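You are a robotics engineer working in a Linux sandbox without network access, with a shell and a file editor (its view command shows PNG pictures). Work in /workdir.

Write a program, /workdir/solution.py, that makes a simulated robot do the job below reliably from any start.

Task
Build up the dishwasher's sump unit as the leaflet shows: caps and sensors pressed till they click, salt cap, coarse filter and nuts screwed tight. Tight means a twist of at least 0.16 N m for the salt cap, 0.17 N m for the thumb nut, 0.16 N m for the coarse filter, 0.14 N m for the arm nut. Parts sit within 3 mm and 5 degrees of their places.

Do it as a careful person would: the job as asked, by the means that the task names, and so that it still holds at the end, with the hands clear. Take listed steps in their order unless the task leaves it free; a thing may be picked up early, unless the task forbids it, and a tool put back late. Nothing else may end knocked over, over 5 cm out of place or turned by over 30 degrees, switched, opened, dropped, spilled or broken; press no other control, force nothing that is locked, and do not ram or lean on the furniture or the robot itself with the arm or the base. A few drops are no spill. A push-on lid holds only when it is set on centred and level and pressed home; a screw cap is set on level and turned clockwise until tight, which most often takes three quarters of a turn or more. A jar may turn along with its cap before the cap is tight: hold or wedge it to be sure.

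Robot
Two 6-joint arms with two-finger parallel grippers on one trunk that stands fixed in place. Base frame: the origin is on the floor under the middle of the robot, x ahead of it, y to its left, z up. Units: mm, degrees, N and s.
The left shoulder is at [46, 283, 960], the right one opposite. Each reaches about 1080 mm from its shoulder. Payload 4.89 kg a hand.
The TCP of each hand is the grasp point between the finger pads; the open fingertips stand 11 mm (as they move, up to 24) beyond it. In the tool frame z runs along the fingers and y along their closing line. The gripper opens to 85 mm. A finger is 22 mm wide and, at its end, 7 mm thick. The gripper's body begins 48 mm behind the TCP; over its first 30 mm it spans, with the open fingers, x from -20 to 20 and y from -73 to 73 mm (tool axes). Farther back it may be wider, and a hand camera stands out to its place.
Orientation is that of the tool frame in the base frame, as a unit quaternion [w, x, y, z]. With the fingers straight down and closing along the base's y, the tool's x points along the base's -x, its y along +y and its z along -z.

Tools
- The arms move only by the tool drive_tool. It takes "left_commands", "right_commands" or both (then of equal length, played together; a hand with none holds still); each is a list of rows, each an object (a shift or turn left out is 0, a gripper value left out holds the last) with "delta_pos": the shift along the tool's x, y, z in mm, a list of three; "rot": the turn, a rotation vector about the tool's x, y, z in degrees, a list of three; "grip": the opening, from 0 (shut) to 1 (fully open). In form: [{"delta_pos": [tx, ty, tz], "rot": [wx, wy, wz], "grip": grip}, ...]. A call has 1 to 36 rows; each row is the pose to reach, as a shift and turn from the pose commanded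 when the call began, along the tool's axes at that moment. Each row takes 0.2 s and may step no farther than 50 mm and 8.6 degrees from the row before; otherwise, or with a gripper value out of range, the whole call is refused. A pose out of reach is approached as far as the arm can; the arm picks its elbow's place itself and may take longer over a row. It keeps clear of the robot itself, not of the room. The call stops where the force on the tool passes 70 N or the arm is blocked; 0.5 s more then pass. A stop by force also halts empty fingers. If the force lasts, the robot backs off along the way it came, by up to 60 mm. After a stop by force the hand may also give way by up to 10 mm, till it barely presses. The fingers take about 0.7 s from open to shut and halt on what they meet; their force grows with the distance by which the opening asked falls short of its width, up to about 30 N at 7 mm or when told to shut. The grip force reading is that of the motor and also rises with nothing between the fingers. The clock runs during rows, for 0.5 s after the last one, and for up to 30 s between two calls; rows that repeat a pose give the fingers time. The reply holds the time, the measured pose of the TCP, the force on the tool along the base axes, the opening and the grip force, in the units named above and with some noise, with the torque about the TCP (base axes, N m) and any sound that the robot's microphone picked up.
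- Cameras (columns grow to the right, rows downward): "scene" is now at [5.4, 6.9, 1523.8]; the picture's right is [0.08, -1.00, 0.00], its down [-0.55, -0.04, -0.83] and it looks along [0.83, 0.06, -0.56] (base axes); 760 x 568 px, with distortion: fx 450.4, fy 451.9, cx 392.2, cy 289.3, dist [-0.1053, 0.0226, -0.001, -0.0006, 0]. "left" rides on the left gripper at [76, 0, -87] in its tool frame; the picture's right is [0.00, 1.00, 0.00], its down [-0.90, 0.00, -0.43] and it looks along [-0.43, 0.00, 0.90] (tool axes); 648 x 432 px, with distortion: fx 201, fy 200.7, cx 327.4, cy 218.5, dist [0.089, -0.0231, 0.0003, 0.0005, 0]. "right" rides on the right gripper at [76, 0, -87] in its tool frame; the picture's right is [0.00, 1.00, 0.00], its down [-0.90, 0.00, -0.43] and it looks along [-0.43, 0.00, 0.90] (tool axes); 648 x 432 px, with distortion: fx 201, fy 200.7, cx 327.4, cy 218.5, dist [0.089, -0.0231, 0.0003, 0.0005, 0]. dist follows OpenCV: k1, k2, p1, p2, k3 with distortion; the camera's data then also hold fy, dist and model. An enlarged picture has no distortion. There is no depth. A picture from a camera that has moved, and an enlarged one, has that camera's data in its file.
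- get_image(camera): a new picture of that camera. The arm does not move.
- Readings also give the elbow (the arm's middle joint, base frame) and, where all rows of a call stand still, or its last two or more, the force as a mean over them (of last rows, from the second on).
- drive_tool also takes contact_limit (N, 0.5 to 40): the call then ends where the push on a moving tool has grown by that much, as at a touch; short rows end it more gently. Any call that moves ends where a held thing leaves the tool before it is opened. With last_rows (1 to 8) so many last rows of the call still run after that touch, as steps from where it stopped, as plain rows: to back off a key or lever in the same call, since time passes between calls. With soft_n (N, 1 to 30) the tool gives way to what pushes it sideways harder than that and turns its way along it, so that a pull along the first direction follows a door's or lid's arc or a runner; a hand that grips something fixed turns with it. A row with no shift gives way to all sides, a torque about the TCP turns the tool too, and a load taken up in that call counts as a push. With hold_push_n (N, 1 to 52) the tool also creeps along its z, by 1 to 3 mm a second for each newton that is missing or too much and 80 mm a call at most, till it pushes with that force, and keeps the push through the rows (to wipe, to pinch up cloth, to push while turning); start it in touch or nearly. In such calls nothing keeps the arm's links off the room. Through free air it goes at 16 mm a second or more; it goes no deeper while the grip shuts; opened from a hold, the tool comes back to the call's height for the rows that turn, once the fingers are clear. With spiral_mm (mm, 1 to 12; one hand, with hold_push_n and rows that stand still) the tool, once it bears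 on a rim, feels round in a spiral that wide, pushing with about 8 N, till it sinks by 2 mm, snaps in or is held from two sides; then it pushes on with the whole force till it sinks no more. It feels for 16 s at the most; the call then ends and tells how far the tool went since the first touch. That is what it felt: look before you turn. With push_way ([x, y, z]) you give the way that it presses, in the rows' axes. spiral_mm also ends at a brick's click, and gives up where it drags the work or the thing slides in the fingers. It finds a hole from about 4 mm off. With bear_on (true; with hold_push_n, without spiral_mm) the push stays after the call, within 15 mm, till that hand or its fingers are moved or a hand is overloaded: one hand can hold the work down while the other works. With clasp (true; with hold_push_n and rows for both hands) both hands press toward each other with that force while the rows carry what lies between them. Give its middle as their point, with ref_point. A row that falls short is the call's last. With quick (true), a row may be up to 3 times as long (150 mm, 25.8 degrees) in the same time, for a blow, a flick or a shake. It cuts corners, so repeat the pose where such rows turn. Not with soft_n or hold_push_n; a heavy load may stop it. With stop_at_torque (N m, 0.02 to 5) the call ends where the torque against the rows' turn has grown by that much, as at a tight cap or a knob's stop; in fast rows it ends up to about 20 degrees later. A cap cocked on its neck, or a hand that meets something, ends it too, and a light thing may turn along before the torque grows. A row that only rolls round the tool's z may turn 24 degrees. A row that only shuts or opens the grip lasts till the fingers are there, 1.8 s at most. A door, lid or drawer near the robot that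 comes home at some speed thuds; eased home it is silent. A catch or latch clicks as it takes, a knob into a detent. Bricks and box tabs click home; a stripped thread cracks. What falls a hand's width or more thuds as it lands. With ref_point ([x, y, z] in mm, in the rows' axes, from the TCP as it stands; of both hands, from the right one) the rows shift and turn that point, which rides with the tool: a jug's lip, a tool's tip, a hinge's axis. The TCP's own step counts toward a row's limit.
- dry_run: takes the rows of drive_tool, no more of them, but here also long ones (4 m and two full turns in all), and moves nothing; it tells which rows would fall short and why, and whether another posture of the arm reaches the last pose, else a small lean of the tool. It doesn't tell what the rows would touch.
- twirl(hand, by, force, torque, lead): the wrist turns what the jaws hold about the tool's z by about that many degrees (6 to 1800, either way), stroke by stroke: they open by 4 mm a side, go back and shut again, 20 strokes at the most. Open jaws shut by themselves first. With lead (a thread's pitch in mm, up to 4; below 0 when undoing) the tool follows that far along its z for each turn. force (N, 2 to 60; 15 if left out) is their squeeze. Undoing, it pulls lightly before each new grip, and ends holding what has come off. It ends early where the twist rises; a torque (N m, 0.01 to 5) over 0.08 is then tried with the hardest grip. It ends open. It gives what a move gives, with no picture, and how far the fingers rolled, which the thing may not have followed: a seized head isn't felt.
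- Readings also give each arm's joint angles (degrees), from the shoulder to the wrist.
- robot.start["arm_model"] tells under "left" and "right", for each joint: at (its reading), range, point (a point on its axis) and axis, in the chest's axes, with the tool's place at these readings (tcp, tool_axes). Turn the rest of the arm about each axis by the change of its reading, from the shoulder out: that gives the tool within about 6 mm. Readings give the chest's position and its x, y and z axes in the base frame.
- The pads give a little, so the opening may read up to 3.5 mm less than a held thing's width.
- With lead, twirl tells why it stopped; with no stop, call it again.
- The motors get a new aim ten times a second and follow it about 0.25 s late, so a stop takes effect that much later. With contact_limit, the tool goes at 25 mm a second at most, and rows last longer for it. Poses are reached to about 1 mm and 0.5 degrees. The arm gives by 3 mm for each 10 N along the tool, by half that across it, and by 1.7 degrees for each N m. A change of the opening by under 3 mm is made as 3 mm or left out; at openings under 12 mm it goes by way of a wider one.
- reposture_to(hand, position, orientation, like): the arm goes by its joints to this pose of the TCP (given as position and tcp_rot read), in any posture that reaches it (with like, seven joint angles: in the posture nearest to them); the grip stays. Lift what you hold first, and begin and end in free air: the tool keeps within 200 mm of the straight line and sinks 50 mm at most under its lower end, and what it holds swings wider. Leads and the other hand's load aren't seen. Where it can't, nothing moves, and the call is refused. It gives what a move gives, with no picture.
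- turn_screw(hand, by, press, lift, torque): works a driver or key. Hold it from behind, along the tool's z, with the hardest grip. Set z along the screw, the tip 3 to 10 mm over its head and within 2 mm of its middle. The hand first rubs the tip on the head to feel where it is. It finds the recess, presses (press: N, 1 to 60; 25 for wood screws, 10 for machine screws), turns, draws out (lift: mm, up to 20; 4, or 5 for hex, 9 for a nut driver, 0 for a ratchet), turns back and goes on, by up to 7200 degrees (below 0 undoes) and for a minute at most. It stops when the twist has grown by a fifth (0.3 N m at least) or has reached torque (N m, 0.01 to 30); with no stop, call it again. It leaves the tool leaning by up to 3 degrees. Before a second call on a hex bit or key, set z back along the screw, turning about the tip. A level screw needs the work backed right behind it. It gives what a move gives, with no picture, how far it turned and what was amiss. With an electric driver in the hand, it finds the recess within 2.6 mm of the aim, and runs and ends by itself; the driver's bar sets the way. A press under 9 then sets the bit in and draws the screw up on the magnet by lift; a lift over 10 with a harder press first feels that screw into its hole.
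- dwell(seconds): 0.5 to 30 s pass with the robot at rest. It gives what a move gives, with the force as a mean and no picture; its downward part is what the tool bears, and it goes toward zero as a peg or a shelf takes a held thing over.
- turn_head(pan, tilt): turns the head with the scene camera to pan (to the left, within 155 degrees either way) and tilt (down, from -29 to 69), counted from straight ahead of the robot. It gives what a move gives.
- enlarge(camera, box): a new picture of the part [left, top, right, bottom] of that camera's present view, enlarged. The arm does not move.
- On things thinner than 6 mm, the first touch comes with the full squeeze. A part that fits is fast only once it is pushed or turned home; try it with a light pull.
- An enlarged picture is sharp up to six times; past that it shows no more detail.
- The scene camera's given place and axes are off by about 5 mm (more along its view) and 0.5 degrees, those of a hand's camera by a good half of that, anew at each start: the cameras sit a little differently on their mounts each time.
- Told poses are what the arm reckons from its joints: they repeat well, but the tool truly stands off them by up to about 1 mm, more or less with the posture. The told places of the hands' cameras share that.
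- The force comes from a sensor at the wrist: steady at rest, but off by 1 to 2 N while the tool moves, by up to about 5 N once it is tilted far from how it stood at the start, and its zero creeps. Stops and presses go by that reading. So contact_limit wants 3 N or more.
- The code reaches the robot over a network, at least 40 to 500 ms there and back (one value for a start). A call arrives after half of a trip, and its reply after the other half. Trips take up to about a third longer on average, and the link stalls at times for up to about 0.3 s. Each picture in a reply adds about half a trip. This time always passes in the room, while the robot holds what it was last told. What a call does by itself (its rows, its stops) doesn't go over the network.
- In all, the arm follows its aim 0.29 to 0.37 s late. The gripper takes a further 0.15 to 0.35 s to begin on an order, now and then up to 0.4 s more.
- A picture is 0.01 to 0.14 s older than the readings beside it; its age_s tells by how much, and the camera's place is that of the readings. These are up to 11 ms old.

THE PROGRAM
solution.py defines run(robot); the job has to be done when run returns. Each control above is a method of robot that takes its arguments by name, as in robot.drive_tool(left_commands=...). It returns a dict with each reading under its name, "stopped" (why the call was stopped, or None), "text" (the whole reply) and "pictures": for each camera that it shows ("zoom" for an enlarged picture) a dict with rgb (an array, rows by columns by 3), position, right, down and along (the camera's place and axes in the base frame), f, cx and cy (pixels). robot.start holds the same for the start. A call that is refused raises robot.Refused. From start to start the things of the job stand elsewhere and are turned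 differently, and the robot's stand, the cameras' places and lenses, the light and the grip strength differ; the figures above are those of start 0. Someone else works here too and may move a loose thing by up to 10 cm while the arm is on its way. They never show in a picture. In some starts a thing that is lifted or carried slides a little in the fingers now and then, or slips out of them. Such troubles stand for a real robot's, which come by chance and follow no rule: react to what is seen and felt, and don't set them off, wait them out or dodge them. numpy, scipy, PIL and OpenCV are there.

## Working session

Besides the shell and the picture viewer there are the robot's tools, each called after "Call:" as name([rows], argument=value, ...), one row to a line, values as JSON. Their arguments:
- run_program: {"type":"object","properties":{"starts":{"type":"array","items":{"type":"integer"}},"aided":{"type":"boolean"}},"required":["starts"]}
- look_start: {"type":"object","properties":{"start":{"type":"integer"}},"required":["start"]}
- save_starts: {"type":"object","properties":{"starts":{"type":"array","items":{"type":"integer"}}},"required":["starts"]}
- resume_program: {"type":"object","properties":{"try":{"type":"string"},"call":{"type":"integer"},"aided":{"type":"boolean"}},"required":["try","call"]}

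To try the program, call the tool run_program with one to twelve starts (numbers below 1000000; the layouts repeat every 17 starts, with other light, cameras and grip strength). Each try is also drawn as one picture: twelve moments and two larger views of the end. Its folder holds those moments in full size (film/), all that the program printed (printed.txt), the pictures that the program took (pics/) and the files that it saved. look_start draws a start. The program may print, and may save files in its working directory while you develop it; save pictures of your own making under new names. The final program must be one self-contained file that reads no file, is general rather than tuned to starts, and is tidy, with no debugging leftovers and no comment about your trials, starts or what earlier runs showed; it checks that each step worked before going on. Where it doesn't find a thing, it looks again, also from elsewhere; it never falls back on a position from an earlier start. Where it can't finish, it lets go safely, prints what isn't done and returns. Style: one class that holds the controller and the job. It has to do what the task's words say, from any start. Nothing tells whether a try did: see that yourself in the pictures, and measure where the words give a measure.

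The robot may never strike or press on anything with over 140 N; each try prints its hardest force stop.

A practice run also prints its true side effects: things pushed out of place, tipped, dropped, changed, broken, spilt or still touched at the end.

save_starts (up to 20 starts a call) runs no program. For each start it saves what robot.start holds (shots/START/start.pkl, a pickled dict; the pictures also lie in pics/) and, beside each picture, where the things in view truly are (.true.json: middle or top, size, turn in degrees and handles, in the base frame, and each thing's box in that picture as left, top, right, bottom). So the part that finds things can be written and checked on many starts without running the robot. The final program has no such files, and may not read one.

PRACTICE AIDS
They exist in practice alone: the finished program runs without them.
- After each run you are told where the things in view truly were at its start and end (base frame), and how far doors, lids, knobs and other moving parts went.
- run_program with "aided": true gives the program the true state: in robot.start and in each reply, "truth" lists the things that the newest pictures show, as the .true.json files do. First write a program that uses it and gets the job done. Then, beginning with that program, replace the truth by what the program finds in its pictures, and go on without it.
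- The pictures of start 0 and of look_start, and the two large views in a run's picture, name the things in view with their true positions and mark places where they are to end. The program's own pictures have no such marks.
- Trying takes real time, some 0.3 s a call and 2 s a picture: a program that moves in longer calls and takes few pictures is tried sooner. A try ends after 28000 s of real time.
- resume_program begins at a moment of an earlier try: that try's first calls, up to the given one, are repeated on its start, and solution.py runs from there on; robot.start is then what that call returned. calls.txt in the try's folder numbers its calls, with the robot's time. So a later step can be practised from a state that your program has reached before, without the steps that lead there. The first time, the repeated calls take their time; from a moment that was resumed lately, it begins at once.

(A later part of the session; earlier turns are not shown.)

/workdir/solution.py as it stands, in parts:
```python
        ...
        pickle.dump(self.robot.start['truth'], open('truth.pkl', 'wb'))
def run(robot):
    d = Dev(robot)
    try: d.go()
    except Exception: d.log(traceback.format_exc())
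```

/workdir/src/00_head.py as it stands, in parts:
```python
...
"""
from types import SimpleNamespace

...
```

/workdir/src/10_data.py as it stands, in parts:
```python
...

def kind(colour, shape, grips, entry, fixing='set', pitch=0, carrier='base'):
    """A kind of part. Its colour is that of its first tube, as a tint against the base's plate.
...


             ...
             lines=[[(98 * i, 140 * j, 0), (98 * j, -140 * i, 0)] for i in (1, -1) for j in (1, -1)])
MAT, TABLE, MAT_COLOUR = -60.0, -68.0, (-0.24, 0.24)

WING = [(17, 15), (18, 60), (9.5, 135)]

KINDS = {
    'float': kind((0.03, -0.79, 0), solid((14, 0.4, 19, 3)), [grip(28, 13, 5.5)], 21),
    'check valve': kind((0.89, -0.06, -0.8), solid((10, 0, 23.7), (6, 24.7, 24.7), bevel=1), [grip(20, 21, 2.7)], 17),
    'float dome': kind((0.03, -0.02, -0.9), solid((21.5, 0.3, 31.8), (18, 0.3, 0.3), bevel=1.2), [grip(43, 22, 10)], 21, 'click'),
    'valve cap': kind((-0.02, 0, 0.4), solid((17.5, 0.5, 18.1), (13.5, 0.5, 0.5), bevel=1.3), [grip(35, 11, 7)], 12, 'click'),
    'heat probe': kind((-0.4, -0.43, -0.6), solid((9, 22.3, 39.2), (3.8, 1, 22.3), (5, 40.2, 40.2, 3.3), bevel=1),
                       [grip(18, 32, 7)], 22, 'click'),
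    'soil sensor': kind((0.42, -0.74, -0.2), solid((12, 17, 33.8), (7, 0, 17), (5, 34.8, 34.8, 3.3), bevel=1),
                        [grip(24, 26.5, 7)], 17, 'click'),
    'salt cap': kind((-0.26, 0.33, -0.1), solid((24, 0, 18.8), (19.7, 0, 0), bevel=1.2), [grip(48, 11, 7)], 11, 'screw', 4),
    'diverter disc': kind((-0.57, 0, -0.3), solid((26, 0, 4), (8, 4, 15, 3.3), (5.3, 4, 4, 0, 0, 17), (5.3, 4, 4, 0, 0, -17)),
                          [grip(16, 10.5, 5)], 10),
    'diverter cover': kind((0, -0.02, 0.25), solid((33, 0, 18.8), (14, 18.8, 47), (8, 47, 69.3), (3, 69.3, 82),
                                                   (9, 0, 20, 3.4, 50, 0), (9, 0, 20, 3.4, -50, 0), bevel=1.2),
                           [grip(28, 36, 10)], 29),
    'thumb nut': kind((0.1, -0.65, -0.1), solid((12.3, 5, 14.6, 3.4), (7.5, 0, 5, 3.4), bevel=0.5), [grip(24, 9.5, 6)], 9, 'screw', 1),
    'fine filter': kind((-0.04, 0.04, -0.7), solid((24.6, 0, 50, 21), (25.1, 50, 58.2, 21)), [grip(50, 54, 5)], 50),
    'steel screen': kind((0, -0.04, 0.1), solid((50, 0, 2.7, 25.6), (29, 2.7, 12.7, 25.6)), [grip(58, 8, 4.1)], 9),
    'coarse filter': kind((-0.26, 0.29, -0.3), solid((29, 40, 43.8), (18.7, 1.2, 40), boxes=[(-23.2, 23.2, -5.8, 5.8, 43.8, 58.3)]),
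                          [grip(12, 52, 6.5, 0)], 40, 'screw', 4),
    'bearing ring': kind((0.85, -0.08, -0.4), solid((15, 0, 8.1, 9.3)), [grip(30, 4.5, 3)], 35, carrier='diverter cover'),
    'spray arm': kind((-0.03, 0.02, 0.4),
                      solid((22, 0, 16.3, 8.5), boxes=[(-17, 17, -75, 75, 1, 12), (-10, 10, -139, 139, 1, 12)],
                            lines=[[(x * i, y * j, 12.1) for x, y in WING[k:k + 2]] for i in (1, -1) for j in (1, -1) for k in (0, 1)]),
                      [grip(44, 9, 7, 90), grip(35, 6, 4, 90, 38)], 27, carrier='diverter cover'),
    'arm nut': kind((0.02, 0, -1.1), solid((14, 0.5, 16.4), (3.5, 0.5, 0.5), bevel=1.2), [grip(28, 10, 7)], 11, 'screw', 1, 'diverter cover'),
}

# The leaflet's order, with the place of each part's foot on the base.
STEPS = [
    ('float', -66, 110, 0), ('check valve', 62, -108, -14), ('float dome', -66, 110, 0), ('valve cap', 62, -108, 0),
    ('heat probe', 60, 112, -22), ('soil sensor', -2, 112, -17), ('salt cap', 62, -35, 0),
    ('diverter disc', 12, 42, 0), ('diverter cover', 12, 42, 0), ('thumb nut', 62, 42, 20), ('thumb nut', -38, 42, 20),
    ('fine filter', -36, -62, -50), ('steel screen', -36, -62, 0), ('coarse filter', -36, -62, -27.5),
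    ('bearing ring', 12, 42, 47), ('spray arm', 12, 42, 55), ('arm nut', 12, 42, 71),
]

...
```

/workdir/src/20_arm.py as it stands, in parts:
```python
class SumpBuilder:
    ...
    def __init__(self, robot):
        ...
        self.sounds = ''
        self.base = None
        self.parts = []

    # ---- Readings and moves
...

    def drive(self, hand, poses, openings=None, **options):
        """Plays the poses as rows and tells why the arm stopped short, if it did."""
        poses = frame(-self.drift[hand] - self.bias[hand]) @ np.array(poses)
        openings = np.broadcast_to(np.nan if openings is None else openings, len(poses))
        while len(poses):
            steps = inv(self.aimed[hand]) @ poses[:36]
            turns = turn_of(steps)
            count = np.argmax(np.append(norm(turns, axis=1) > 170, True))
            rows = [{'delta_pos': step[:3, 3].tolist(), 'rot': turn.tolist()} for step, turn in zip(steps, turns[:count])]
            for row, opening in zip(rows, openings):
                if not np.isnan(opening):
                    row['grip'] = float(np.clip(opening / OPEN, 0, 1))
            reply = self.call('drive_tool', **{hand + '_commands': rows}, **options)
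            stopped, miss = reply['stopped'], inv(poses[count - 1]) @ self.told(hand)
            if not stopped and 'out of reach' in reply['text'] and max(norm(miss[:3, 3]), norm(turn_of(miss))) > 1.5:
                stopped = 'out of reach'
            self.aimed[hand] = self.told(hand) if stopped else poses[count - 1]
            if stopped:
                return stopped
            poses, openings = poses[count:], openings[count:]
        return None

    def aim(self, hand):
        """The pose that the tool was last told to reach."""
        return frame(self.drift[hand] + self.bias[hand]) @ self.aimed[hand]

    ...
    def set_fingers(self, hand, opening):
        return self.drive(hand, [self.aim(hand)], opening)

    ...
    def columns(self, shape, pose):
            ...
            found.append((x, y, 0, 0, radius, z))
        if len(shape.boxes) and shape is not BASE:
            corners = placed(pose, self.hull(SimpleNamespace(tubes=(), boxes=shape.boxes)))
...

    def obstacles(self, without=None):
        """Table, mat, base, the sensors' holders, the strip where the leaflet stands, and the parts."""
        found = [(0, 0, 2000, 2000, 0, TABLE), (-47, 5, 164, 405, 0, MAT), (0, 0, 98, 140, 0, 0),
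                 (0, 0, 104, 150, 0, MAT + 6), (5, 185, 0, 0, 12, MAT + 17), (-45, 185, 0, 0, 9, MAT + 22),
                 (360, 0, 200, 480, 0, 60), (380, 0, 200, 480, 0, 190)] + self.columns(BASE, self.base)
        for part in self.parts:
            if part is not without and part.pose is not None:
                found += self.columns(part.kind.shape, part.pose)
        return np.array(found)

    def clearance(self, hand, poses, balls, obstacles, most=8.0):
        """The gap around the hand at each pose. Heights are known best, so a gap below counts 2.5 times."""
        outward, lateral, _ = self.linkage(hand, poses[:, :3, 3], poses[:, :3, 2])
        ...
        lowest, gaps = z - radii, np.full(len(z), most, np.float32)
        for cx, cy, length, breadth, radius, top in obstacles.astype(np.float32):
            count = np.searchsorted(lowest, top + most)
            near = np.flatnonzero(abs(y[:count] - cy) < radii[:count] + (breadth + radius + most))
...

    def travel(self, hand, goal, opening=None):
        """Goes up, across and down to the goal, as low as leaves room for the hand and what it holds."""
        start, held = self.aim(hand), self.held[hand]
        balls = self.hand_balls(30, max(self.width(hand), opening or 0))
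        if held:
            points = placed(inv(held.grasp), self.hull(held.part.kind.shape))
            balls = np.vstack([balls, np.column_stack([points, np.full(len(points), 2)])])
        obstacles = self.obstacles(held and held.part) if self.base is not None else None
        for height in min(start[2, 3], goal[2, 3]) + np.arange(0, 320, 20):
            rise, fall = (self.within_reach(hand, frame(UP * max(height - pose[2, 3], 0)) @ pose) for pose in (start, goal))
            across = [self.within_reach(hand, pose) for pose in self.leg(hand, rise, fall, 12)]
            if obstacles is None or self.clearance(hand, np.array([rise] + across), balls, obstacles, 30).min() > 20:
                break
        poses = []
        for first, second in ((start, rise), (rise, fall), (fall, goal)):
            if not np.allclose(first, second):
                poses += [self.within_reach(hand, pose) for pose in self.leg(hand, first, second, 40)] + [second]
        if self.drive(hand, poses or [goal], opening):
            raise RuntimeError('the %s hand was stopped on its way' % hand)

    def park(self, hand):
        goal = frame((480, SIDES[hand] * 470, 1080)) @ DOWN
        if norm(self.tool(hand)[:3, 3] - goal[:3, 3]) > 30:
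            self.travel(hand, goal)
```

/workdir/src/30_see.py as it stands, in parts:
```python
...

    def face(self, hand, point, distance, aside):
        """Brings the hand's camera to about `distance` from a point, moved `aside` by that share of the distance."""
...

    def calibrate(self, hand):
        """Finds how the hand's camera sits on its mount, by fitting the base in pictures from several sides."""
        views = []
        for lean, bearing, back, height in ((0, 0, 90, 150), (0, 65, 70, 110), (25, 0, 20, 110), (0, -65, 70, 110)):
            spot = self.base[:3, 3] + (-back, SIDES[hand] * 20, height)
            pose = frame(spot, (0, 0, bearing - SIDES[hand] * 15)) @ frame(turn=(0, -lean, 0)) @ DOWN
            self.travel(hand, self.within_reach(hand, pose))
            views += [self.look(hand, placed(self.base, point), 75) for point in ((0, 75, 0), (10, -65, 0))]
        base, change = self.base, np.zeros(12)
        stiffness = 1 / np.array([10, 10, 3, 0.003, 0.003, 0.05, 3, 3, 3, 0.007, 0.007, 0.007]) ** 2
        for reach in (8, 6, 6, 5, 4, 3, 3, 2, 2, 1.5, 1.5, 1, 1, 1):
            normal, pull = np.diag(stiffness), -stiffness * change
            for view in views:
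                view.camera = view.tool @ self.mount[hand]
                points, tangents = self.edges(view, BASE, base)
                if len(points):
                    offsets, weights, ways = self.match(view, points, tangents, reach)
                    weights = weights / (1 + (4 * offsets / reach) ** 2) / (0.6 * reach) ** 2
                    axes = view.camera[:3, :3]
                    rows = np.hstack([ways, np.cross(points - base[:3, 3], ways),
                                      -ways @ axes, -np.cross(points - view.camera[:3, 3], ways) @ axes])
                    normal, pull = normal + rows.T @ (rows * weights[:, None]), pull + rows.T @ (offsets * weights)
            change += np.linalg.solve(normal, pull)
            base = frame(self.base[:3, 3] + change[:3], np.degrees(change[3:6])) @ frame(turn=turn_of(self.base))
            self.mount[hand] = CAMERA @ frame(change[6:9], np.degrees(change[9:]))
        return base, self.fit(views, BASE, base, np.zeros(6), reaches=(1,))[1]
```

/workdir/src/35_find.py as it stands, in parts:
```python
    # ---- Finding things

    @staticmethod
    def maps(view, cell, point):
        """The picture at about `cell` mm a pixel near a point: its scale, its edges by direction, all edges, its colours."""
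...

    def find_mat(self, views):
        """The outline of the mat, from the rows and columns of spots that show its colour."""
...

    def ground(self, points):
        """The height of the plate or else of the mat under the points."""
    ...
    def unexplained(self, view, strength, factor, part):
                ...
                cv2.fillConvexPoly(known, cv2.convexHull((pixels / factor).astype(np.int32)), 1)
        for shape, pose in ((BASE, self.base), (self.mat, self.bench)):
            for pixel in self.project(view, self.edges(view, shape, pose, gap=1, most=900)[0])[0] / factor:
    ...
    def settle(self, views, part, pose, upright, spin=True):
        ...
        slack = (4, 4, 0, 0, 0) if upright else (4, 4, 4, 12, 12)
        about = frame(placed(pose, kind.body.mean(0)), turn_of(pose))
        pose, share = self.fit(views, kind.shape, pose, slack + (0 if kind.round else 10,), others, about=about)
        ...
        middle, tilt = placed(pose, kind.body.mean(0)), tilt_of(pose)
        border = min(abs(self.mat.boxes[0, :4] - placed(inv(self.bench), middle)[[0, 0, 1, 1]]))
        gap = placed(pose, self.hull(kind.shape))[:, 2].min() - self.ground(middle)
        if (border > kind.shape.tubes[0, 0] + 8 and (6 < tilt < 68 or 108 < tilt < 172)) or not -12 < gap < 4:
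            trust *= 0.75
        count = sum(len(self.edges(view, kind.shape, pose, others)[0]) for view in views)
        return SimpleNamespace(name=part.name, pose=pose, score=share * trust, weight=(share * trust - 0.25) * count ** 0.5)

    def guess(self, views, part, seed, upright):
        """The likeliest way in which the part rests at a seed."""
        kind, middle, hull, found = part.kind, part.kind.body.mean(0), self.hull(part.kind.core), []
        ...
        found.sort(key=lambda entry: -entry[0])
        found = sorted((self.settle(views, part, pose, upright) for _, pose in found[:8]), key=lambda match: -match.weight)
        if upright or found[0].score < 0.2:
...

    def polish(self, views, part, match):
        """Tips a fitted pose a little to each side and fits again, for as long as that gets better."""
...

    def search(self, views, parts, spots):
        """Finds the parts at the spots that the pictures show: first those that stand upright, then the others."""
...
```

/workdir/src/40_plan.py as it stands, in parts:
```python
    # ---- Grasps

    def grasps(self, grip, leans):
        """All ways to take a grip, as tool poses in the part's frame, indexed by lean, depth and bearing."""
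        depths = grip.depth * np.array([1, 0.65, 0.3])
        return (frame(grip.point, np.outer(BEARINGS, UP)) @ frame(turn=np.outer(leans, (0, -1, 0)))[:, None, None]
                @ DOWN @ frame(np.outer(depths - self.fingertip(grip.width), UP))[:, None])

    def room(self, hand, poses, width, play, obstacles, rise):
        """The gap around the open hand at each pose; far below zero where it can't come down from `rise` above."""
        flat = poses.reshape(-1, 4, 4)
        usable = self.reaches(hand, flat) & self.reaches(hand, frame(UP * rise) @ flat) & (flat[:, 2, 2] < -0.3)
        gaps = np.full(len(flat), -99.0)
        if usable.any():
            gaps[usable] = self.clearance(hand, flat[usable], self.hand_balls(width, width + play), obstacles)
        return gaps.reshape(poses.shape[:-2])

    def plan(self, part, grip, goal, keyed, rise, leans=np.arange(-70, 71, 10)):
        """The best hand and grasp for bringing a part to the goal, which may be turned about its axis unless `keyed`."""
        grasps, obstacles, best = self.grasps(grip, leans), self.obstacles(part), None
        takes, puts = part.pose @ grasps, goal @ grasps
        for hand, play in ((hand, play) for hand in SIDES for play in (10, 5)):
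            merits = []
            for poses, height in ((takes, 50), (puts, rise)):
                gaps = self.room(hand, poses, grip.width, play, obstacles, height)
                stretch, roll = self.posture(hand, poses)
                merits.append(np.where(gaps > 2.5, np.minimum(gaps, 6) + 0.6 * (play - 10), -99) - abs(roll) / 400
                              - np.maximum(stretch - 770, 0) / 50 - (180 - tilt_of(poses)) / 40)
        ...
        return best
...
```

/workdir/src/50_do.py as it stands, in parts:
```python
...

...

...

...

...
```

```bash
cd /workdir && python3 - <<'E'
import re
s=open('src/30_see.py').read()
i=s.index('    def calibrate(self, hand):')
s=s[:i]+'''    def calibrate(self, hand):
        """Finds how the hand's camera sits on its mount, from pictures of the base from several sides."""
        views = []
        for lean, bearing, back, height in ((0, 0, 90, 150), (0, 65, 70, 110), (25, 0, 20, 110), (0, -65, 70, 110)):
            spot = self.base[:3, 3] + (-back, SIDES[hand] * 20, height)
            pose = frame(spot, (0, 0, bearing - SIDES[hand] * 15)) @ frame(turn=(0, -lean, 0)) @ DOWN
            self.travel(hand, self.within_reach(hand, pose))
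            views += [self.look(hand, placed(self.base, point), 75) for point in ((0, 75, 0), (10, -65, 0))]
        return self.adjust(hand, views)

    def adjust(self, hand, views):
        """Fits the base and the camera's mount together; gives the base's pose and the share of its edges found."""
        base, change = self.base, np.zeros(12)
        stiffness = 1 / np.array([20, 20, 20, 0.003, 0.003, 0.05, 3, 3, 3, 0.007, 0.007, 0.007]) ** 2
        for reach in (30, 15, 8, 6, 5, 4, 3, 3, 2, 2, 1.5, 1.5, 1, 1, 1):
            normal, pull = np.diag(stiffness), -stiffness * change
            for view in views:
                view.camera = view.tool @ self.mount[hand]
                points, tangents = self.edges(view, BASE, base)
                if len(points):
                    offsets, weights, ways = self.match(view, points, tangents, reach)
                    if reach > 6:
                        shifts = lattice(reach, reach, reach / 15)
                        scores = self.scan([view], BASE, base, shifts, 0.5 + reach / 20)
                        offsets, weights = ways @ shifts[scores.argmax()], scores.max() ** 2
                    weights = weights / (1 + (4 * offsets / reach) ** 2) / (0.6 * min(reach, 6)) ** 2
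                    axes = view.camera[:3, :3]
                    rows = np.hstack([ways, np.cross(points - base[:3, 3], ways),
                                      -ways @ axes, -np.cross(points - view.camera[:3, 3], ways) @ axes])
                    normal, pull = normal + rows.T @ (rows * weights[:, None]), pull + rows.T @ (offsets * weights)
            change += np.linalg.solve(normal, pull)
            base = frame(self.base[:3, 3] + change[:3], np.degrees(change[3:6])) @ frame(turn=turn_of(self.base))
            self.mount[hand] = CAMERA @ frame(change[6:9], np.degrees(change[9:]))
        return base, self.fit(views, BASE, base, np.zeros(6), reaches=(1,))[1]
'''
open('src/30_see.py','w').write(s)
E
cat > /tmp/a.py <<'E'
import sys; sys.path.insert(0,'/workdir/dev')
from data import *
rng=np.random.default_rng(0)
for r in RUNS:
    V=load(r,'cal'); true=V[0].base
    for h in SIDES:
        vs=[v for v in V if v.source==h]; out=[]
        for k in range(3):
            b=builder(); b.base=frame(true[:3,3]+rng.choice([-13,13],3)*(k>0),UP*rng.normal()*(k>0))
            base,s=b.adjust(h,vs); out.append(f'{s:.2f} {(base[:3,3]-true[:3,3]).round(1)}')
        m=inv(CAMERA)@b.mount[h]
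        print(r[4:],h[0],*out,'mount',m[:3,3].round(1),turn_of(m).round(1),turn_of(base).round(2))
E
python3 /tmp/a.py 2>&1
```

```text
start0 l 0.82 [-0.1 -1.8  0.7] 0.82 [-0.1 -1.8  0.7] 0.82 [-0.1 -1.8  0.7] mount [-0.7 -1.4  2.6] [-0.   0.1 -0.3] [-0.01  0.02  0.  ]
start0 r 0.85 [ 0.7  1.1 -0.4] 0.85 [ 0.7  1.1 -0.4] 0.85 [ 0.7  1.1 -0.4] mount [-3.5  0.1  1.7] [ 0.3 -0.3 -0. ] [-0.12  0.   -0.03]
start9 l 0.84 [-0.2  1.6 -1. ] 0.84 [-0.2  1.6 -1. ] 0.84 [-0.2  1.6 -1. ] mount [0.4 0.9 0.3] [0.1 0.  0. ] [0.15 0.16 0.02]
start9 r 0.85 [-0.2 -0.9 -0.8] 0.85 [-0.2 -0.9 -0.8] 0.85 [-0.2 -0.9 -0.8] mount [-1.7  0.1  1.3] [0.2 0.1 0.2] [ 0.21  0.03 -0.09]
start1 l 0.86 [ 0.9 -0.6  2.4] 0.86 [ 0.9 -0.6  2.4] 0.86 [ 0.9 -0.6  2.4] mount [-2.   2.8 -1.7] [ 0.2  0.1 -0.1] [ 0.04 -0.07  0.18]
start1 r 0.84 [ 0.4  1.6 -1.1] 0.84 [ 0.4  1.6 -1.1] 0.84 [ 0.4  1.6 -1.1] mount [2.4 4.5 1.9] [ 0.  -0.2  0.3] [0.08 0.02 0.04]
start10 l 0.82 [-0.4  1.7 -0.7] 0.82 [-0.4  1.7 -0.7] 0.82 [-0.4  1.7 -0.7] mount [3.2 0.7 0.7] [-0.2  0.1  0.1] [0.08 0.25 0.15]
start10 r 0.87 [-0.  -1.4 -1. ] 0.87 [-0.  -1.4 -1. ] 0.44 [-0.8 -1.3 -3.7] mount [ 1.5 -4.3  0.7] [ 0.4 -0.  -0. ] [-0.02 -0.12  0.15]
start13 l 0.80 [1.4 2.1 0.5] 0.80 [1.4 2.1 0.5] 0.80 [1.4 2.1 0.5] mount [ 1.3 -1.2  4.2] [0. 0. 0.] [ 0.03  0.02 -0.02]
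start13 r 0.84 [-0.9 -0.  -1.8] 0.84 [-0.9 -0.  -1.8] 0.84 [-0.9 -0.  -1.8] mount [-2.3 -1.4  2.1] [-0.1  0.1  0.1] [ 0.11  0.04 -0.05]
start16 l 0.84 [ 0.4 -0.7  0.2] 0.84 [ 0.4 -0.7  0.2] 0.84 [ 0.4 -0.7  0.2] mount [0.5 0.3 1.5] [0.  0.2 0.3] [-0.06  0.04  0.02]
start16 r 0.84 [ 0.5  0.2 -1.7] 0.82 [ 0.5  0.3 -1.7] 0.84 [ 0.5  0.2 -1.7] mount [ 1.5 -1.   1.4] [ 0.2  0.1 -0.2] [-0.09  0.05  0.  ]
start2 l 0.83 [1.4 0.7 0.2] 0.83 [1.4 0.7 0.2] 0.83 [1.4 0.7 0.2] mount [-1.5  3.2 -1.3] [-0.4 -0.1  0.1] [ 0.17 -0.    0.08]
start2 r 0.84 [-2.5  0.6 -1.1] 0.84 [-2.5  0.6 -1.1] 0.84 [-2.5  0.6 -1.1] mount [-1.8  0.3 -0.8] [ 0.3  0.1 -0.1] [0.11 0.07 0.16]
start4 l 0.83 [ 0.8  0.2 -0. ] 0.83 [ 0.8  0.2 -0. ] 0.83 [ 0.8  0.2 -0. ] mount [2.5 0.8 4.4] [-0.2 -0.2  0.1] [0.04 0.03 0.12]
start4 r 0.86 [-0.8  0.7 -1.8] 0.86 [-0.8  0.7 -1.8] 0.86 [-0.8  0.7 -1.8] mount [ 1.1 -0.1 -5.4] [ 0.3 -0.2 -0.1] [-0.08 -0.06  0.06]
start5 l 0.83 [ 0.4 -1.   0.4] 0.83 [ 0.4 -1.   0.4] 0.83 [ 0.4 -1.   0.4] mount [ 3.2  0.7 -6.6] [-0.2 -0.2  0.1] [ 0.06  0.06 -0.11]
start5 r 0.86 [-0.7  1.7 -1.6] 0.86 [-0.7  1.7 -1.6] 0.86 [-0.7  1.7 -1.6] mount [ 2.2 -1.3  1.1] [-0.1  0.1 -0. ] [0.06 0.03 0.01]
start6 l 0.84 [-0.9  0.6  0. ] 0.84 [-0.9  0.6  0. ] 0.84 [-0.9  0.6  0. ] mount [-1.1  2.2  0.2] [ 0.2  0.1 -0.1] [0.04 0.14 0.05]
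start6 r 0.86 [-0.1 -0.4 -0.3] 0.87 [-0.1 -0.4 -0.3] 0.86 [-0.1 -0.4 -0.3] mount [ 0.5  0.3 -0.4] [ 0.1  0.  -0.2] [0.05 0.11 0.15]
```

```bash
cd /workdir && cat > /tmp/a.py <<'E'
import sys; sys.path.insert(0,'/workdir/dev')
from data import *
for r in RUNS[:1]+RUNS[3:8]:
    V=load(r,'survey'); base=V[0].base; out=[]
    for a,b_ in [((-183,-400),(-183,400)),((102,-400),(102,400)),((-175,408),(95,408)),((-175,-408),(95,-408))]:
        sh=solid((1,0,0,0,0,3000),lines=[[(*a,MAT),(*b_,MAT)]])
        p,s=B.fit(V,sh,base,(5,5,0,0,0,0),[(BASE,base)],reaches=(5,4,3,2,1.5)); out.append(f'{(p[:2,3]-base[:2,3]).round(1)} {s:.2f}')
    for t in [(12,MAT,MAT+1,0,-5,350),(9,MAT,MAT+22,0,-45,185)]:
        p,s=B.fit(V,solid(t),base,(5,5,0,0,0,0),[(BASE,base)],reaches=(5,4,3,2,1.5)); out.append(f'{(p[:2,3]-base[:2,3]).round(1)} {s:.2f}')
    print(r,*out)
V=load('014_start13','survey'); mont([overlay(v,[(solid((12,MAT,MAT+1,0,-5,350),(9,MAT,MAT+22,0,-45,185),(12,MAT,MAT+17,0,5,185)),v.base)]) for v in V[:2]],'/tmp/m.png',2,648)
E
python3 /tmp/a.py 2>&1; grep -h -m1 -A0 "probe" runs/014_start13/printed.txt | head -3; python3 -c "
import json; T=json.load(open('shots/0/pics/000_scene.true.json'))['things']
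for t in T[:20]:
    if t['name'] in ('heat probe','thumb nut'): print(t)"
```

```text
013_start0 [-1.7 -0. ] 0.67 [2.2 0. ] 0.61 [-0.  1.] 0.65 [ 0.  -1.7] 0.78 [ 0.7 -0.8] 0.08 [ 0.  -0.3] 0.45
014_start10 [-2.2 -0. ] 0.67 [1.6 0. ] 0.68 [-0.   0.6] 0.61 [ 0.  -1.6] 0.70 [ 0.9 -0.4] 0.08 [-0.5 -0.2] 0.48
014_start13 [-1.7  0. ] 0.73 [ 1.9 -0. ] 0.62 [0.  0.7] 0.81 [-0.  -1.4] 0.66 [-0.2  0.7] 0.08 [-0.2 -0.7] 0.48
014_start16 [-2.1 -0. ] 0.73 [1.5 0. ] 0.83 [-0.   0.6] 0.80 [ 0.  -2.1] 0.51 [ 0.5 -1.1] 0.08 [-0.2 -0.8] 0.55
014_start2 [-1.6 -0. ] 0.40 [2. 0.] 0.44 [-0.   1.6] 0.63 [ 0.  -0.3] 0.83 [ 1.1 -1.3] 0.11 [0.1 0.2] 0.46
014_start4 [-1.6 -0. ] 0.58 [2.2 0. ] 0.74 [-0.   1.2] 0.93 [ 0.  -2.4] 0.73 [ 0.9 -3.2] 0.06 [-0.  -0.2] 0.43
{'name': 'heat probe', 'centre': [822.0, 175.0, 757.0], 'size': [18.0, 18.0, 40.0], 'yaw': 30.0, 'tilt': 90, 'foot_top_z': [748.0, 766.0], 'box': [342, 355, 358, 364]}
{'name': 'thumb nut', 'centre': [824.0, 420.0, 750.0], 'size': [24.0, 24.0, 15.0], 'yaw': -169.0, 'tilt': 37, 'foot_top_z': [735.0, 765.0], 'box': [250, 350, 260, 360]}
{'name': 'thumb nut', 'centre': [819.0, 371.0, 755.0], 'size': [24.0, 24.0, 15.0], 'yaw': -173.0, 'tilt': 0, 'foot_top_z': [748.0, 763.0], 'box': [268, 351, 278, 361]}
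```

View /tmp/m.png

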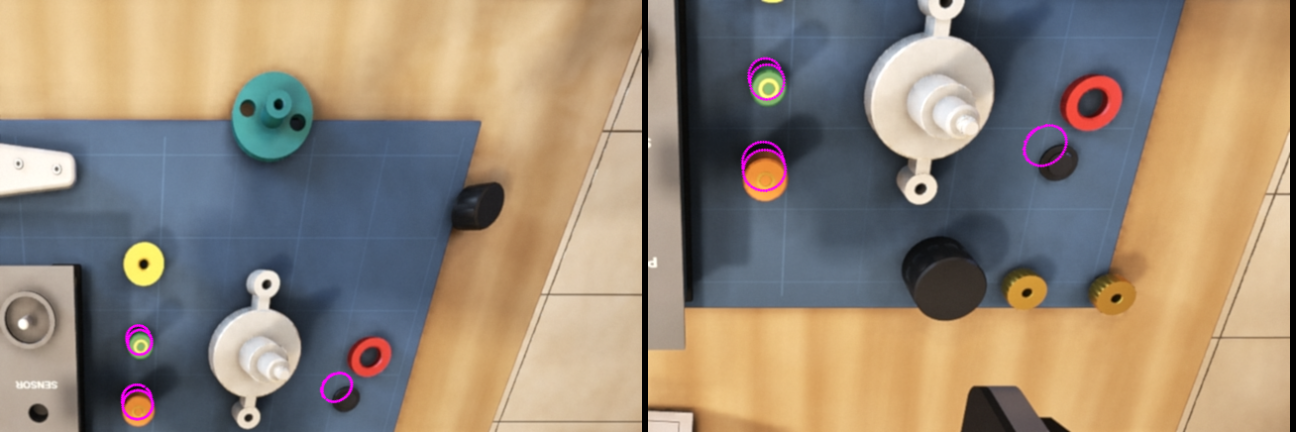

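```bash
cd /workdir && cp -r src /tmp/src_ctx2 && python3 - <<'E'
import re
def sub(path, old, new, count=1):
    s=open(path).read(); assert old in s, (path, old[:60]); open(path,'w').write(s.replace(old,new,count))
def between(path, a, b, new):
    s=open(path).read(); i=s.index(a); j=s.index(b,i) if b else len(s); open(path,'w').write(s[:i]+new+s[j:])

# ---- data
D='src/10_data.py'
between(D,'def kind(','BASE = ','''def kind(colour, shape, grips, entry, fixing='set', pitch=0, twist=0, keyed=False, carrier=None):
    """A kind of part. Its colour is that of its first tube, as a tint against the base's plate.
    It first meets its seat `entry` above its place; a screwed part is tight at `twist` (N m)."""
    tubes = shape.tubes
    radius, foot, top, bore = tubes[0, :4]
    angles, ring = np.radians(np.arange(0, 360, 20)), (radius + bore) / 2 if bore else 0.62 * radius
    body = np.column_stack([ring * np.cos(angles), ring * np.sin(angles), foot + (top - foot) * np.resize((0.3, 0.8), 18)])
    limbs = [(x, y, z) for _, foot, top, _, x, y in tubes[1:] if top > foot for z in np.linspace(foot, top, 6)[1:-1]]
    length = max(abs(tubes[:, 4:]).max(), abs(shape.boxes[:, :4]).max(initial=0))
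    return SimpleNamespace(
        colour=np.array(colour), shape=shape, grips=grips, entry=entry, fixing=fixing, pitch=pitch, twist=twist, keyed=keyed,
        carrier=carrier, core=solid(*[tube for tube in tubes if not tube[4:].any()], bevel=shape.bevel), radius=radius,
        body=body, middle=body.mean(0), limbs=np.reshape(limbs, (-1, 3)), length=length, round=not length,
        height=max(tubes[:, 2].max() + shape.bevel, shape.boxes[:, 5].max(initial=0)), stands=tubes[tubes[:, 1] < 2, 0].max() > 5)


''')
between(D,'MAT, TABLE, MAT_COLOUR',None,'''MAT, TABLE, MAT_COLOUR = -60.0, -68.0, (-0.24, 0.24)
BENCH = solid((12, MAT, MAT + 17, 0, 5, 185), (9, MAT, MAT + 22, 0, -45, 185), (11, MAT, MAT + 1, 0, 5, 360),
              boxes=[(-185, 104, -409.5, 409.5, TABLE, MAT)])

WING = [(17, 15), (18, 60), (9.5, 135)]

KINDS = {
    'float': kind((0.03, -0.79, 0), solid((14, 0.4, 19, 3)), [grip(28, 13, 5.5)], 21),
    'check valve': kind((0.89, -0.06, -0.8), solid((10, 0, 23.7), (6, 24.7, 24.7), bevel=1),
                        [grip(20, 21, 2.7), grip(20, 12, 5)], 17),
    'float dome': kind((0.03, -0.02, -0.9), solid((21.5, 0.3, 31.8), (18, 0.3, 0.3), bevel=1.2), [grip(43, 22, 10)], 21, 'click'),
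    'valve cap': kind((-0.02, 0, 0.4), solid((17.5, 0.5, 18.1), (13.5, 0.5, 0.5), bevel=1.3), [grip(35, 11, 7)], 12, 'click'),
    'heat probe': kind((-0.4, -0.43, -0.6), solid((9, 22.3, 39.2), (3.8, 1, 22.3), (5, 40.2, 40.2, 3.3), bevel=1),
                       [grip(18, 32, 7)], 22, 'click'),
    'soil sensor': kind((0.42, -0.74, -0.2), solid((12, 17, 33.8), (7, 0, 17), (5, 34.8, 34.8, 3.3), bevel=1),
                        [grip(24, 26.5, 7)], 17, 'click'),
    'salt cap': kind((-0.26, 0.33, -0.1), solid((24, 0, 18.8), (19.7, 0, 0), bevel=1.2), [grip(48, 11, 7)], 10, 'screw', 4, 0.16),
    'diverter disc': kind((-0.57, 0, -0.3), solid((26, 0, 4), (8, 4, 15, 3.3), (5.3, 4, 4, 0, 0, 17), (5.3, 4, 4, 0, 0, -17)),
                          [grip(16, 10.5, 5), grip(52, 2, 1)], 10, keyed=True),
    'diverter cover': kind((0, -0.02, 0.25), solid((33, 0, 18.8), (14, 18.8, 47), (8, 47, 69.3), (3, 69.3, 82),
                                                   (9, 0, 20, 3.4, 50, 0), (9, 0, 20, 3.4, -50, 0), bevel=1.2),
                           [grip(28, 36, 10), grip(16, 60, 8)], 29, keyed=True),
    'thumb nut': kind((0.1, -0.65, -0.1), solid((12.3, 5, 14.6, 3.4), (7.5, 0, 5, 3.4), bevel=0.5),
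                      [grip(24, 9.5, 6)], 9, 'screw', 1, 0.17),
    'fine filter': kind((-0.04, 0.04, -0.7), solid((24.6, 0, 50, 21), (25.1, 50, 58.2, 21)),
                        [grip(50, 54, 5), grip(49, 25, 5)], 48),
    'steel screen': kind((0, -0.04, 0.1), solid((50, 0, 2.7, 25.6), (29, 2.7, 12.7, 25.6)), [grip(58, 8, 4.1)], 9),
    'coarse filter': kind((-0.26, 0.29, -0.3),
                          solid((29, 40, 43.8), (18.7, 1.2, 40), boxes=[(-23.2, 23.2, -5.8, 5.8, 43.8, 58.3)]),
                          [grip(12, 52, 6.5, 0), grip(58, 42, 6)], 40, 'screw', 4, 0.16),
    'bearing ring': kind((0.85, -0.08, -0.4), solid((15, 0, 8.1, 9.3)), [grip(30, 4.5, 3)], 35, carrier='diverter cover'),
    'spray arm': kind((-0.03, 0.02, 0.4),
                      solid((22, 0, 16.3, 8.5), boxes=[(-17, 17, -75, 75, 1, 12), (-10, 10, -139, 139, 1, 12)],
                            lines=[[(x * i, y * j, 12.1) for x, y in WING[k:k + 2]]
                                   for i in (1, -1) for j in (1, -1) for k in (0, 1)]),
                      [grip(35, 6.5, 4, 90, 38), grip(35, 6.5, 4, 90, -38)], 27, keyed=True, carrier='diverter cover'),
    'arm nut': kind((0.02, 0, -1.1), solid((14, 0.5, 16.4), (3.5, 0.5, 0.5), bevel=1.2),
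                    [grip(28, 10, 7)], 10, 'screw', 1, 0.14, carrier='diverter cover'),
}

# The leaflet's order, with the place of each part's foot on the base.
STEPS = [
    ('float', -66, 110, 0), ('check valve', 62, -108, -14), ('float dome', -66, 110, 0), ('valve cap', 62, -108, 0),
    ('heat probe', 60, 112, -22), ('soil sensor', -2, 112, -17), ('salt cap', 62, -35, 1),
    ('diverter disc', 12, 42, 0), ('diverter cover', 12, 42, 0), ('thumb nut', 62, 42, 20), ('thumb nut', -38, 42, 20),
    ('fine filter', -36, -62, -48), ('steel screen', -36, -62, 0), ('coarse filter', -36, -62, -27),
    ('bearing ring', 12, 42, 47.5), ('spray arm', 12, 42, 55.5), ('arm nut', 12, 42, 72),
]

# How high above its place a part may stand when it has just been set on.
SET_ON = {'set': 2.0, 'click': 3.2, 'screw': 8.0}

SIDES = {'left': 1, 'right': -1}
DOWN = frame(turn=(0, 180, 0))
CAMERA = frame((76, 0, -87), (0, -25.5, 0)) @ frame(turn=(0, 0, 90))
BEARINGS = np.arange(0, 360, 10)
TILTS = (0, 15, 30, 45, 60, 75, 90, 105, 180)
OPEN, STRETCH, ROLL, GLARE = 85.0, 805.0, 168.0, 5.45

''')

# ---- arm
A='src/20_arm.py'
sub(A,'''        self.base = None
        self.parts = []
''','''        self.base = self.bench = None
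        self.parts = [SimpleNamespace(name=name, kind=KINDS[name], place=frame(place), pose=None, plan=None,
                                      on_seat=False, fast=False, done=False) for name, *place in STEPS]
''')
between(A,'    def drive(','    def aim(','''    def drive(self, hand, poses, openings=None, **options):
        """Plays the poses as rows. Tells whether a touch or twist that was asked for ended them; raises at any other stop."""
        poses = frame(-self.drift[hand] - self.bias[hand]) @ np.array(poses)
        openings = np.broadcast_to(np.nan if openings is None else openings, len(poses))
        while len(poses):
            steps = inv(self.aimed[hand]) @ poses[:36]
            turns = turn_of(steps)
            count = np.argmax(np.append(norm(turns, axis=1) > 170, True))
            rows = [{'delta_pos': step[:3, 3].tolist(), 'rot': turn.tolist()} for step, turn in zip(steps, turns[:count])]
            for row, opening in zip(rows, openings):
                if not np.isnan(opening):
                    row['grip'] = float(np.clip(opening / OPEN, 0, 1))
            reply = self.call('drive_tool', **{hand + '_commands': rows}, **options)
            stopped, miss = reply['stopped'], inv(poses[count - 1]) @ self.told(hand)
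            miss = max(norm(miss[:3, 3]), norm(turn_of(miss)))
            self.aimed[hand] = self.told(hand) if stopped or miss > 2.5 else poses[count - 1]
            if stopped and ('asked' in stopped or 'spiral_mm' in options):
                return True
            if stopped or (miss > 2.5 and 'out of reach' in reply['text']):
                raise RuntimeError('the %s hand stopped short: %s' % (hand, stopped or 'out of reach'))
            poses, openings = poses[count:], openings[count:]
        return False

''')
sub(A,"        return self.drive(hand, [self.aim(hand)], opening)","        self.drive(hand, [self.aim(hand)], opening)")
sub(A,"        if len(shape.boxes) and shape is not BASE:","        if len(shape.boxes) and shape is not BASE and shape is not BENCH:")
between(A,'    def obstacles(','    def clearance(','''    def obstacles(self, without=None):
        """Table, mat and base, the strips behind and beside the mat where leaflet and rag stand, and the parts."""
        x, y, _ = placed(inv(self.base), self.bench[:3, 3])
        found = [(0, 0, 2000, 2000, 0, TABLE), (x - 40.5, y, 144.5, 409.5, 0, MAT), (0, 0, 98, 140, 0, 0),
                 (0, 0, 104, 150, 0, MAT + 6), (x + 360, y, 200, 480, 0, 60), (x + 380, y, 200, 480, 0, 190),
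                 (x, y - 710, 300, 200, 0, TABLE + 45)] + self.columns(BASE, self.base) + self.columns(BENCH, self.bench)
        for part in self.parts:
            if part is not without and part.pose is not None:
                found += self.columns(part.kind.shape, part.pose)
        return np.array(found)

''')
sub(A,'''        for cx, cy, length, breadth, radius, top in obstacles.astype(np.float32):
''','''        reach = obstacles[:, 2:4] + obstacles[:, 4:5] + 70 + most
        within = (obstacles[:, :2] + reach > points[:, :2].min(0)) & (obstacles[:, :2] - reach < points[:, :2].max(0))
        for cx, cy, length, breadth, radius, top in obstacles[within.all(1)].astype(np.float32):
''')
between(A,'    def travel(',None,'''    def travel(self, hand, goal, opening=None):
        """Goes up, across and down to the goal, high enough for the hand and its load to pass over any loose part."""
        start, held = self.aim(hand), self.held[hand]
        balls = self.hand_balls(30, max(self.width(hand), opening or 0))
        if held:
            points = placed(inv(held.grasp), self.hull(held.part.kind.shape))
            balls = np.vstack([balls, np.column_stack([points, np.full(len(points), 2)])])
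        if self.base is not None:
            tallest = max([part.kind.height for part in self.parts if not part.on_seat], default=0)
            obstacles = np.vstack([self.obstacles(held and held.part), (0, 0, 400, 600, 0, MAT + tallest)])
        for height in min(start[2, 3], goal[2, 3]) + np.arange(0, 320, 20):
            rise, fall = (self.within_reach(hand, frame(UP * max(height - pose[2, 3], 0)) @ pose) for pose in (start, goal))
            across = [self.within_reach(hand, pose) for pose in self.leg(hand, rise, fall, 12)]
            if self.base is None or self.clearance(hand, np.array([rise] + across), balls, obstacles, 30).min() > 20:
                break
        poses = []
        for first, second in ((start, rise), (rise, fall), (fall, goal)):
            if not np.allclose(first, second):
                poses += [self.within_reach(hand, pose) for pose in self.leg(hand, first, second, 40)] + [second]
        self.drive(hand, poses or [goal], opening)

    def park(self, hand):
        goal = frame((480, SIDES[hand] * 470, 1080)) @ DOWN
        if norm(self.tool(hand)[:3, 3] - goal[:3, 3]) > 30:
            self.travel(hand, goal)

    def use(self, hand):
        """Takes the other hand out of this one's way."""
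        self.park('left' if hand == 'right' else 'right')

''')

# ---- see
S='src/30_see.py'
between(S,'    def face(','    @staticmethod\n    def project','''    def face(self, hand, point, distance, aside, slant=0):
        """Brings the hand's camera to about `distance` from a point, moved `aside` by that share of the distance
        and leaning toward the robot by `slant` or as much more as the arm needs."""
        self.use(hand)
        poses = np.array([frame(point, (0, -lean, 0)) @ frame((76 - 0.15 * far, aside * distance, far - 87)) @ DOWN
                          for far in distance + np.arange(0, 200, 40) for lean in range(slant, 60, 10)])
        gaps = self.clearance(hand, poses, self.hand_balls(30, OPEN), self.obstacles(), 30)
        usable = np.flatnonzero(self.reaches(hand, poses) & (gaps > 22))
        self.travel(hand, poses[usable[0]] if len(usable) else self.within_reach(hand, poses[-3]), OPEN)

    def look_at(self, hand, kind, pose, margin=12):
        points = placed(pose, self.hull(kind.shape))
        middle = (points.min(0) + points.max(0)) / 2
        return self.look(hand, middle, norm(points - middle, axis=1).max() + margin)

    def around(self, part, pose=None):
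        """The shapes and poses of the other parts and the base, as far as they may hide a part at this pose."""
        others = [(other.kind.shape, other.pose) for other in self.parts if other is not part and other.pose is not None
                  and (pose is None or norm(other.pose[:3, 3] - pose[:3, 3]) < 100 + other.kind.length)]
        return others + [(BASE, self.base)]

''')
between(S,'    def calibrate(',None,'')

open('src/33_base.py','w').write('''    # ---- Finding the base

    def find_base(self):
        """Finds the base roughly with the head's camera, then exactly with the camera of each hand."""
        for hand in SIDES:
            self.park(hand)
        for pan in (0, 20, -20):
            self.call('turn_head', pan=pan, tilt=42)
            height, width = self.robot.start['pictures']['scene']['rgb'].shape[:2]
            view = self.picture('scene', np.array([width, height] * 2) * (1, 1, 5, 5) / 6)
            shifts, found = lattice(60, 60, 6), []
            for spot in np.vstack([lattice(240, 360, 120) + (880, 0, z) for z in (760, 810, 860)]):
                for pose in frame(spot, np.outer(np.arange(-18, 19, 6), UP)):
                    scores = self.scan([view], BASE, pose, shifts, 4)
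                    found.append((scores.max(), frame(shifts[scores.argmax()]) @ pose))
            found.sort(key=lambda entry: -entry[0])
            base, score = max((self.fit([view], BASE, pose, (30, 30, 30, 0, 0, 5), reaches=(12, 10, 8, 6, 4, 3, 3, 3))
                               for _, pose in found[:6]), key=lambda entry: entry[1])
            if score > 0.22:
                self.move_base(base)
                if all(self.calibrate(hand) for hand in SIDES):
                    return
        raise RuntimeError('the sump base was not found')

    def move_base(self, pose):
        """Notes a new pose of the base, which takes along the parts that are on their seats."""
        base = frame(pose[:3, 3], UP * yaw_of(pose))
        for part in self.parts:
            if part.on_seat:
                part.pose = base @ inv(self.base) @ part.pose
        self.base, self.bench = base, self.bench if self.grey else base

    def calibrate(self, hand):
        """Finds how the hand's camera sits on its mount and what colour the plate has in it; tells whether that worked."""
        self.use(hand)
        views = []
        for lean, bearing, back, height in ((0, 0, 90, 170), (0, 65, 70, 120), (25, 0, 20, 120), (0, -65, 70, 120)):
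            spot = self.base[:3, 3] + (-back, SIDES[hand] * 20, height)
            pose = frame(spot, (0, 0, bearing - SIDES[hand] * 15)) @ frame(turn=(0, -lean, 0)) @ DOWN
            self.travel(hand, self.within_reach(hand, pose), OPEN)
            views += [self.look(hand, placed(self.base, point), 75) for point in ((0, 75, 0), (10, -65, 0))]
        fitted = [(part.kind.shape, part.pose) for part in self.parts if part.on_seat]
        base, score = self.adjust(hand, views, self.base, fitted)
        if score < 0.7:
            base, score = self.adjust(hand, views, base, fitted)
        if score < 0.55:
            return False
        if hand == 'left':
            self.move_base(base)
        else:
            self.bias[hand] = self.bias[hand] + self.base[:3, 3] - base[:3, 3]
        plate = placed(base, lattice(90, 130, 10))
        colours = [self.sample(view.image[None], self.project(view, plate[self.in_view(view, plate, fitted)])[0], 1)
                   for view in views]
        self.grey[hand] = np.median(tint(np.vstack(colours)), 0)
        return True

    def adjust(self, hand, views, first, others):
        """Fits the base and the camera's mount together; gives the base's pose and the share of its edges found."""
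        base, change, self.mount[hand] = first, np.zeros(12), CAMERA
        stiffness = 1 / np.array([20, 20, 20, 0.003, 0.003, 0.05, 3, 3, 3, 0.007, 0.007, 0.007]) ** 2
        for reach in (30, 15, 8, 6, 5, 4, 3, 3, 2, 2, 1.5, 1.5, 1, 1, 1):
            normal, pull = np.diag(stiffness), -stiffness * change
            for view in views:
                view.camera = view.tool @ self.mount[hand]
                points, tangents = self.edges(view, BASE, base, others)
                if len(points):
                    offsets, weights, ways = self.match(view, points, tangents, reach)
                    if reach > 6:
                        shifts = lattice(reach, reach, reach / 15)
                        scores = self.scan([view], BASE, base, shifts, 0.5 + reach / 20)
                        offsets, weights = ways @ shifts[scores.argmax()], scores.max() ** 2
                    weights = weights / (1 + (4 * offsets / reach) ** 2) / (0.6 * min(reach, 6)) ** 2
                    axes = view.camera[:3, :3]
                    rows = np.hstack([ways, np.cross(points - base[:3, 3], ways),
                                      -ways @ axes, -np.cross(points - view.camera[:3, 3], ways) @ axes])
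                    normal, pull = normal + rows.T @ (rows * weights[:, None]), pull + rows.T @ (offsets * weights)
            change += np.linalg.solve(normal, pull)
            base = frame(first[:3, 3] + change[:3], np.degrees(change[3:6])) @ frame(turn=turn_of(first))
            self.mount[hand] = CAMERA @ frame(change[6:9], np.degrees(change[9:]))
        return base, self.fit(views, BASE, base, np.zeros(6), others, reaches=(1,))[1]

    def find_seat(self, view, part, pose):
        """The part's place as a picture shows it, while the part itself is at `pose`. Follows a base that has slid."""
        others = self.around(part)[:-1] + [(part.kind.shape, pose)]
        about = frame(placed(self.base, part.place[:3, 3] * (1, 1, 0)))
        base, score = self.fit([view], BASE, self.base, (3, 3, 0.5, 0.1, 0.1, 1), others, (8, 6, 4, 3, 2, 1.5, 1, 1), about)
        if score < 0.3:
            return None
        seat = frame(placed(base, part.place[:3, 3]), UP * yaw_of(base))
        self.move_base(frame(UP * (self.base[2, 3] - base[2, 3])) @ base)
        for carrier in self.parts:
            if carrier.name == part.kind.carrier:
                others = self.around(carrier, carrier.pose)[:-1] + [(part.kind.shape, pose)]
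                found, score = self.fit([view], carrier.kind.shape, base @ carrier.place, (0.7, 0.7, 0, 0, 0, 0), others, (2, 1.5, 1))
                if score > 0.3:
                    seat[:2, 3] = placed(found @ inv(carrier.place), part.place[:3, 3])[:2]
        return seat

''')

# ---- find
F='src/35_find.py'
sub(F,'# ---- Finding things','# ---- Finding the parts')
between(F,'    def find_mat(','    def ground(','')
sub(F,"((BASE, self.base), (self.mat, self.bench))","((BASE, self.base), (BENCH, self.bench))")
s=open(F).read().replace('kind.body.mean(0)','kind.middle').replace('self.mat.boxes','BENCH.boxes').replace('kind.shape.tubes[0, 0] + 8','kind.radius + 8'); open(F,'w').write(s)
sub(F,'''        count = sum(len(self.edges(view, kind.shape, pose, others)[0]) for view in views)
''','''        trust *= 0.85 if tilt > 135 else 1
        count = sum(len(self.edges(view, kind.shape, pose, others)[0]) for view in views)
''')
sub(F,'"""The likeliest way in which the part rests at a seed."""','"""The likeliest ways in which the part rests at a seed, the best first."""')
between(F,'        found = sorted((self.settle(','    def polish(','''        return sorted((self.settle(views, part, pose, upright) for _, pose in found[:8]), key=lambda match: -match.weight)

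''')
between(F,'    def search(',None,'''    def inspect(self, part):
        """Looks at a part from close by and from several sides, and notes its pose, or None if it isn't there."""
        kind, middle, views = part.kind, placed(part.pose, part.kind.middle), []
        hand, outward = 'left' if middle[1] > 0 else 'right', np.sign(middle[1] - self.base[1, 3])
        for aside, slant in ((0.45, 0), (-0.2, 25), (-0.45, 0)):
            self.face(hand, middle, 220, outward * aside, slant)
            if not views:
                self.review([self.look(hand, middle, 140)], part)
            views.append(self.look_at(hand, kind, part.pose, 22))
            match = self.settle(views, part, part.pose, False, False)
            if len(views) == 2 and match.score > 0.5 and tilt_of(match.pose) < 4:
                break
        else:
            found = [match] + self.guess(views, part, placed(match.pose, kind.middle) if match.score > 0.3 else middle, False)[:3]
            match = max((self.polish(views, part, match) if match.score > 0.15 else match for match in found),
                        key=lambda match: match.weight)
        part.pose = match.pose if match.score > 0.3 else None
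        level = min(self.base[2, 3] + np.array([0, MAT, TABLE]), key=lambda level: abs(level - match.pose[2, 3]))
        if part.pose is not None and tilt_of(match.pose) < 5 and abs(level - match.pose[2, 3]) < 3:
            upright = frame((*placed(match.pose, kind.middle)[:2], level), UP * yaw_of(match.pose))
            part.pose = self.settle(views, part, upright, True, False).pose

    def review(self, views, but=None):
        """Forgets the loose parts that the pictures should show but don't."""
        for part in self.parts:
            if part is not but and part.pose is not None and not part.on_seat:
                body, others = placed(part.pose, part.kind.body), self.around(part, part.pose)
                clear = [view for view in views if self.in_view(view, body, others).all()]
                if clear and self.fit(clear, part.kind.shape, part.pose, (2, 2, 0.5, 0, 0, 0), others)[1] < 0.2:
                    part.pose = None

    def survey(self, turn):
        """Pictures of the whole mat, from other places at each turn."""
        views = []
        for hand, side in SIDES.items():
            for aside in (-0.4, 0.4):
                self.face(hand, placed(self.bench, (-50, side * 315, MAT)), 380 - 25 * turn, side * aside, 12 * turn)
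                views += [self.look(hand, placed(self.bench, (x, side * y, MAT + 10)), 120)
                          for y in ((315, 0) if aside < 0 else (315,)) for x in (-135, 35)]
        return views

    def candidates(self, views, spots, upright):
        """What the pictures show of the missing parts at these spots, the most convincing first."""
        found = []
        for part in {part.name: part for part in self.parts if part.pose is None}.values():
            seeds = self.seeds(views, part, spots, 3, True)
            if not upright:
                seeds += [seed for seed in self.seeds(views, part, spots, 4, False)
                          if not any(norm(seed[:2] - first[:2]) < 8 for first in seeds)]
            found += [self.guess(views, part, seed, upright)[0] for seed in seeds]
        return sorted((match for match in found if match.score > (0.4 if upright else 0.2)), key=lambda match: -match.score)

    def find_parts(self):
        """Searches for the parts whose places aren't known; doubtful finds are looked at from close by."""
        for turn in range(3):
            if any(part.pose is None for part in self.parts):
                views = self.survey(turn)
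                self.review(views)
                self.bench = self.fit(views, BENCH, self.bench, (3, 3, 0, 0, 0, 0.5), self.around(None), (8, 6, 4, 3, 2))[0]
                spots = placed(self.bench, lattice(190, 520, 3) + (-50, 0, 0))
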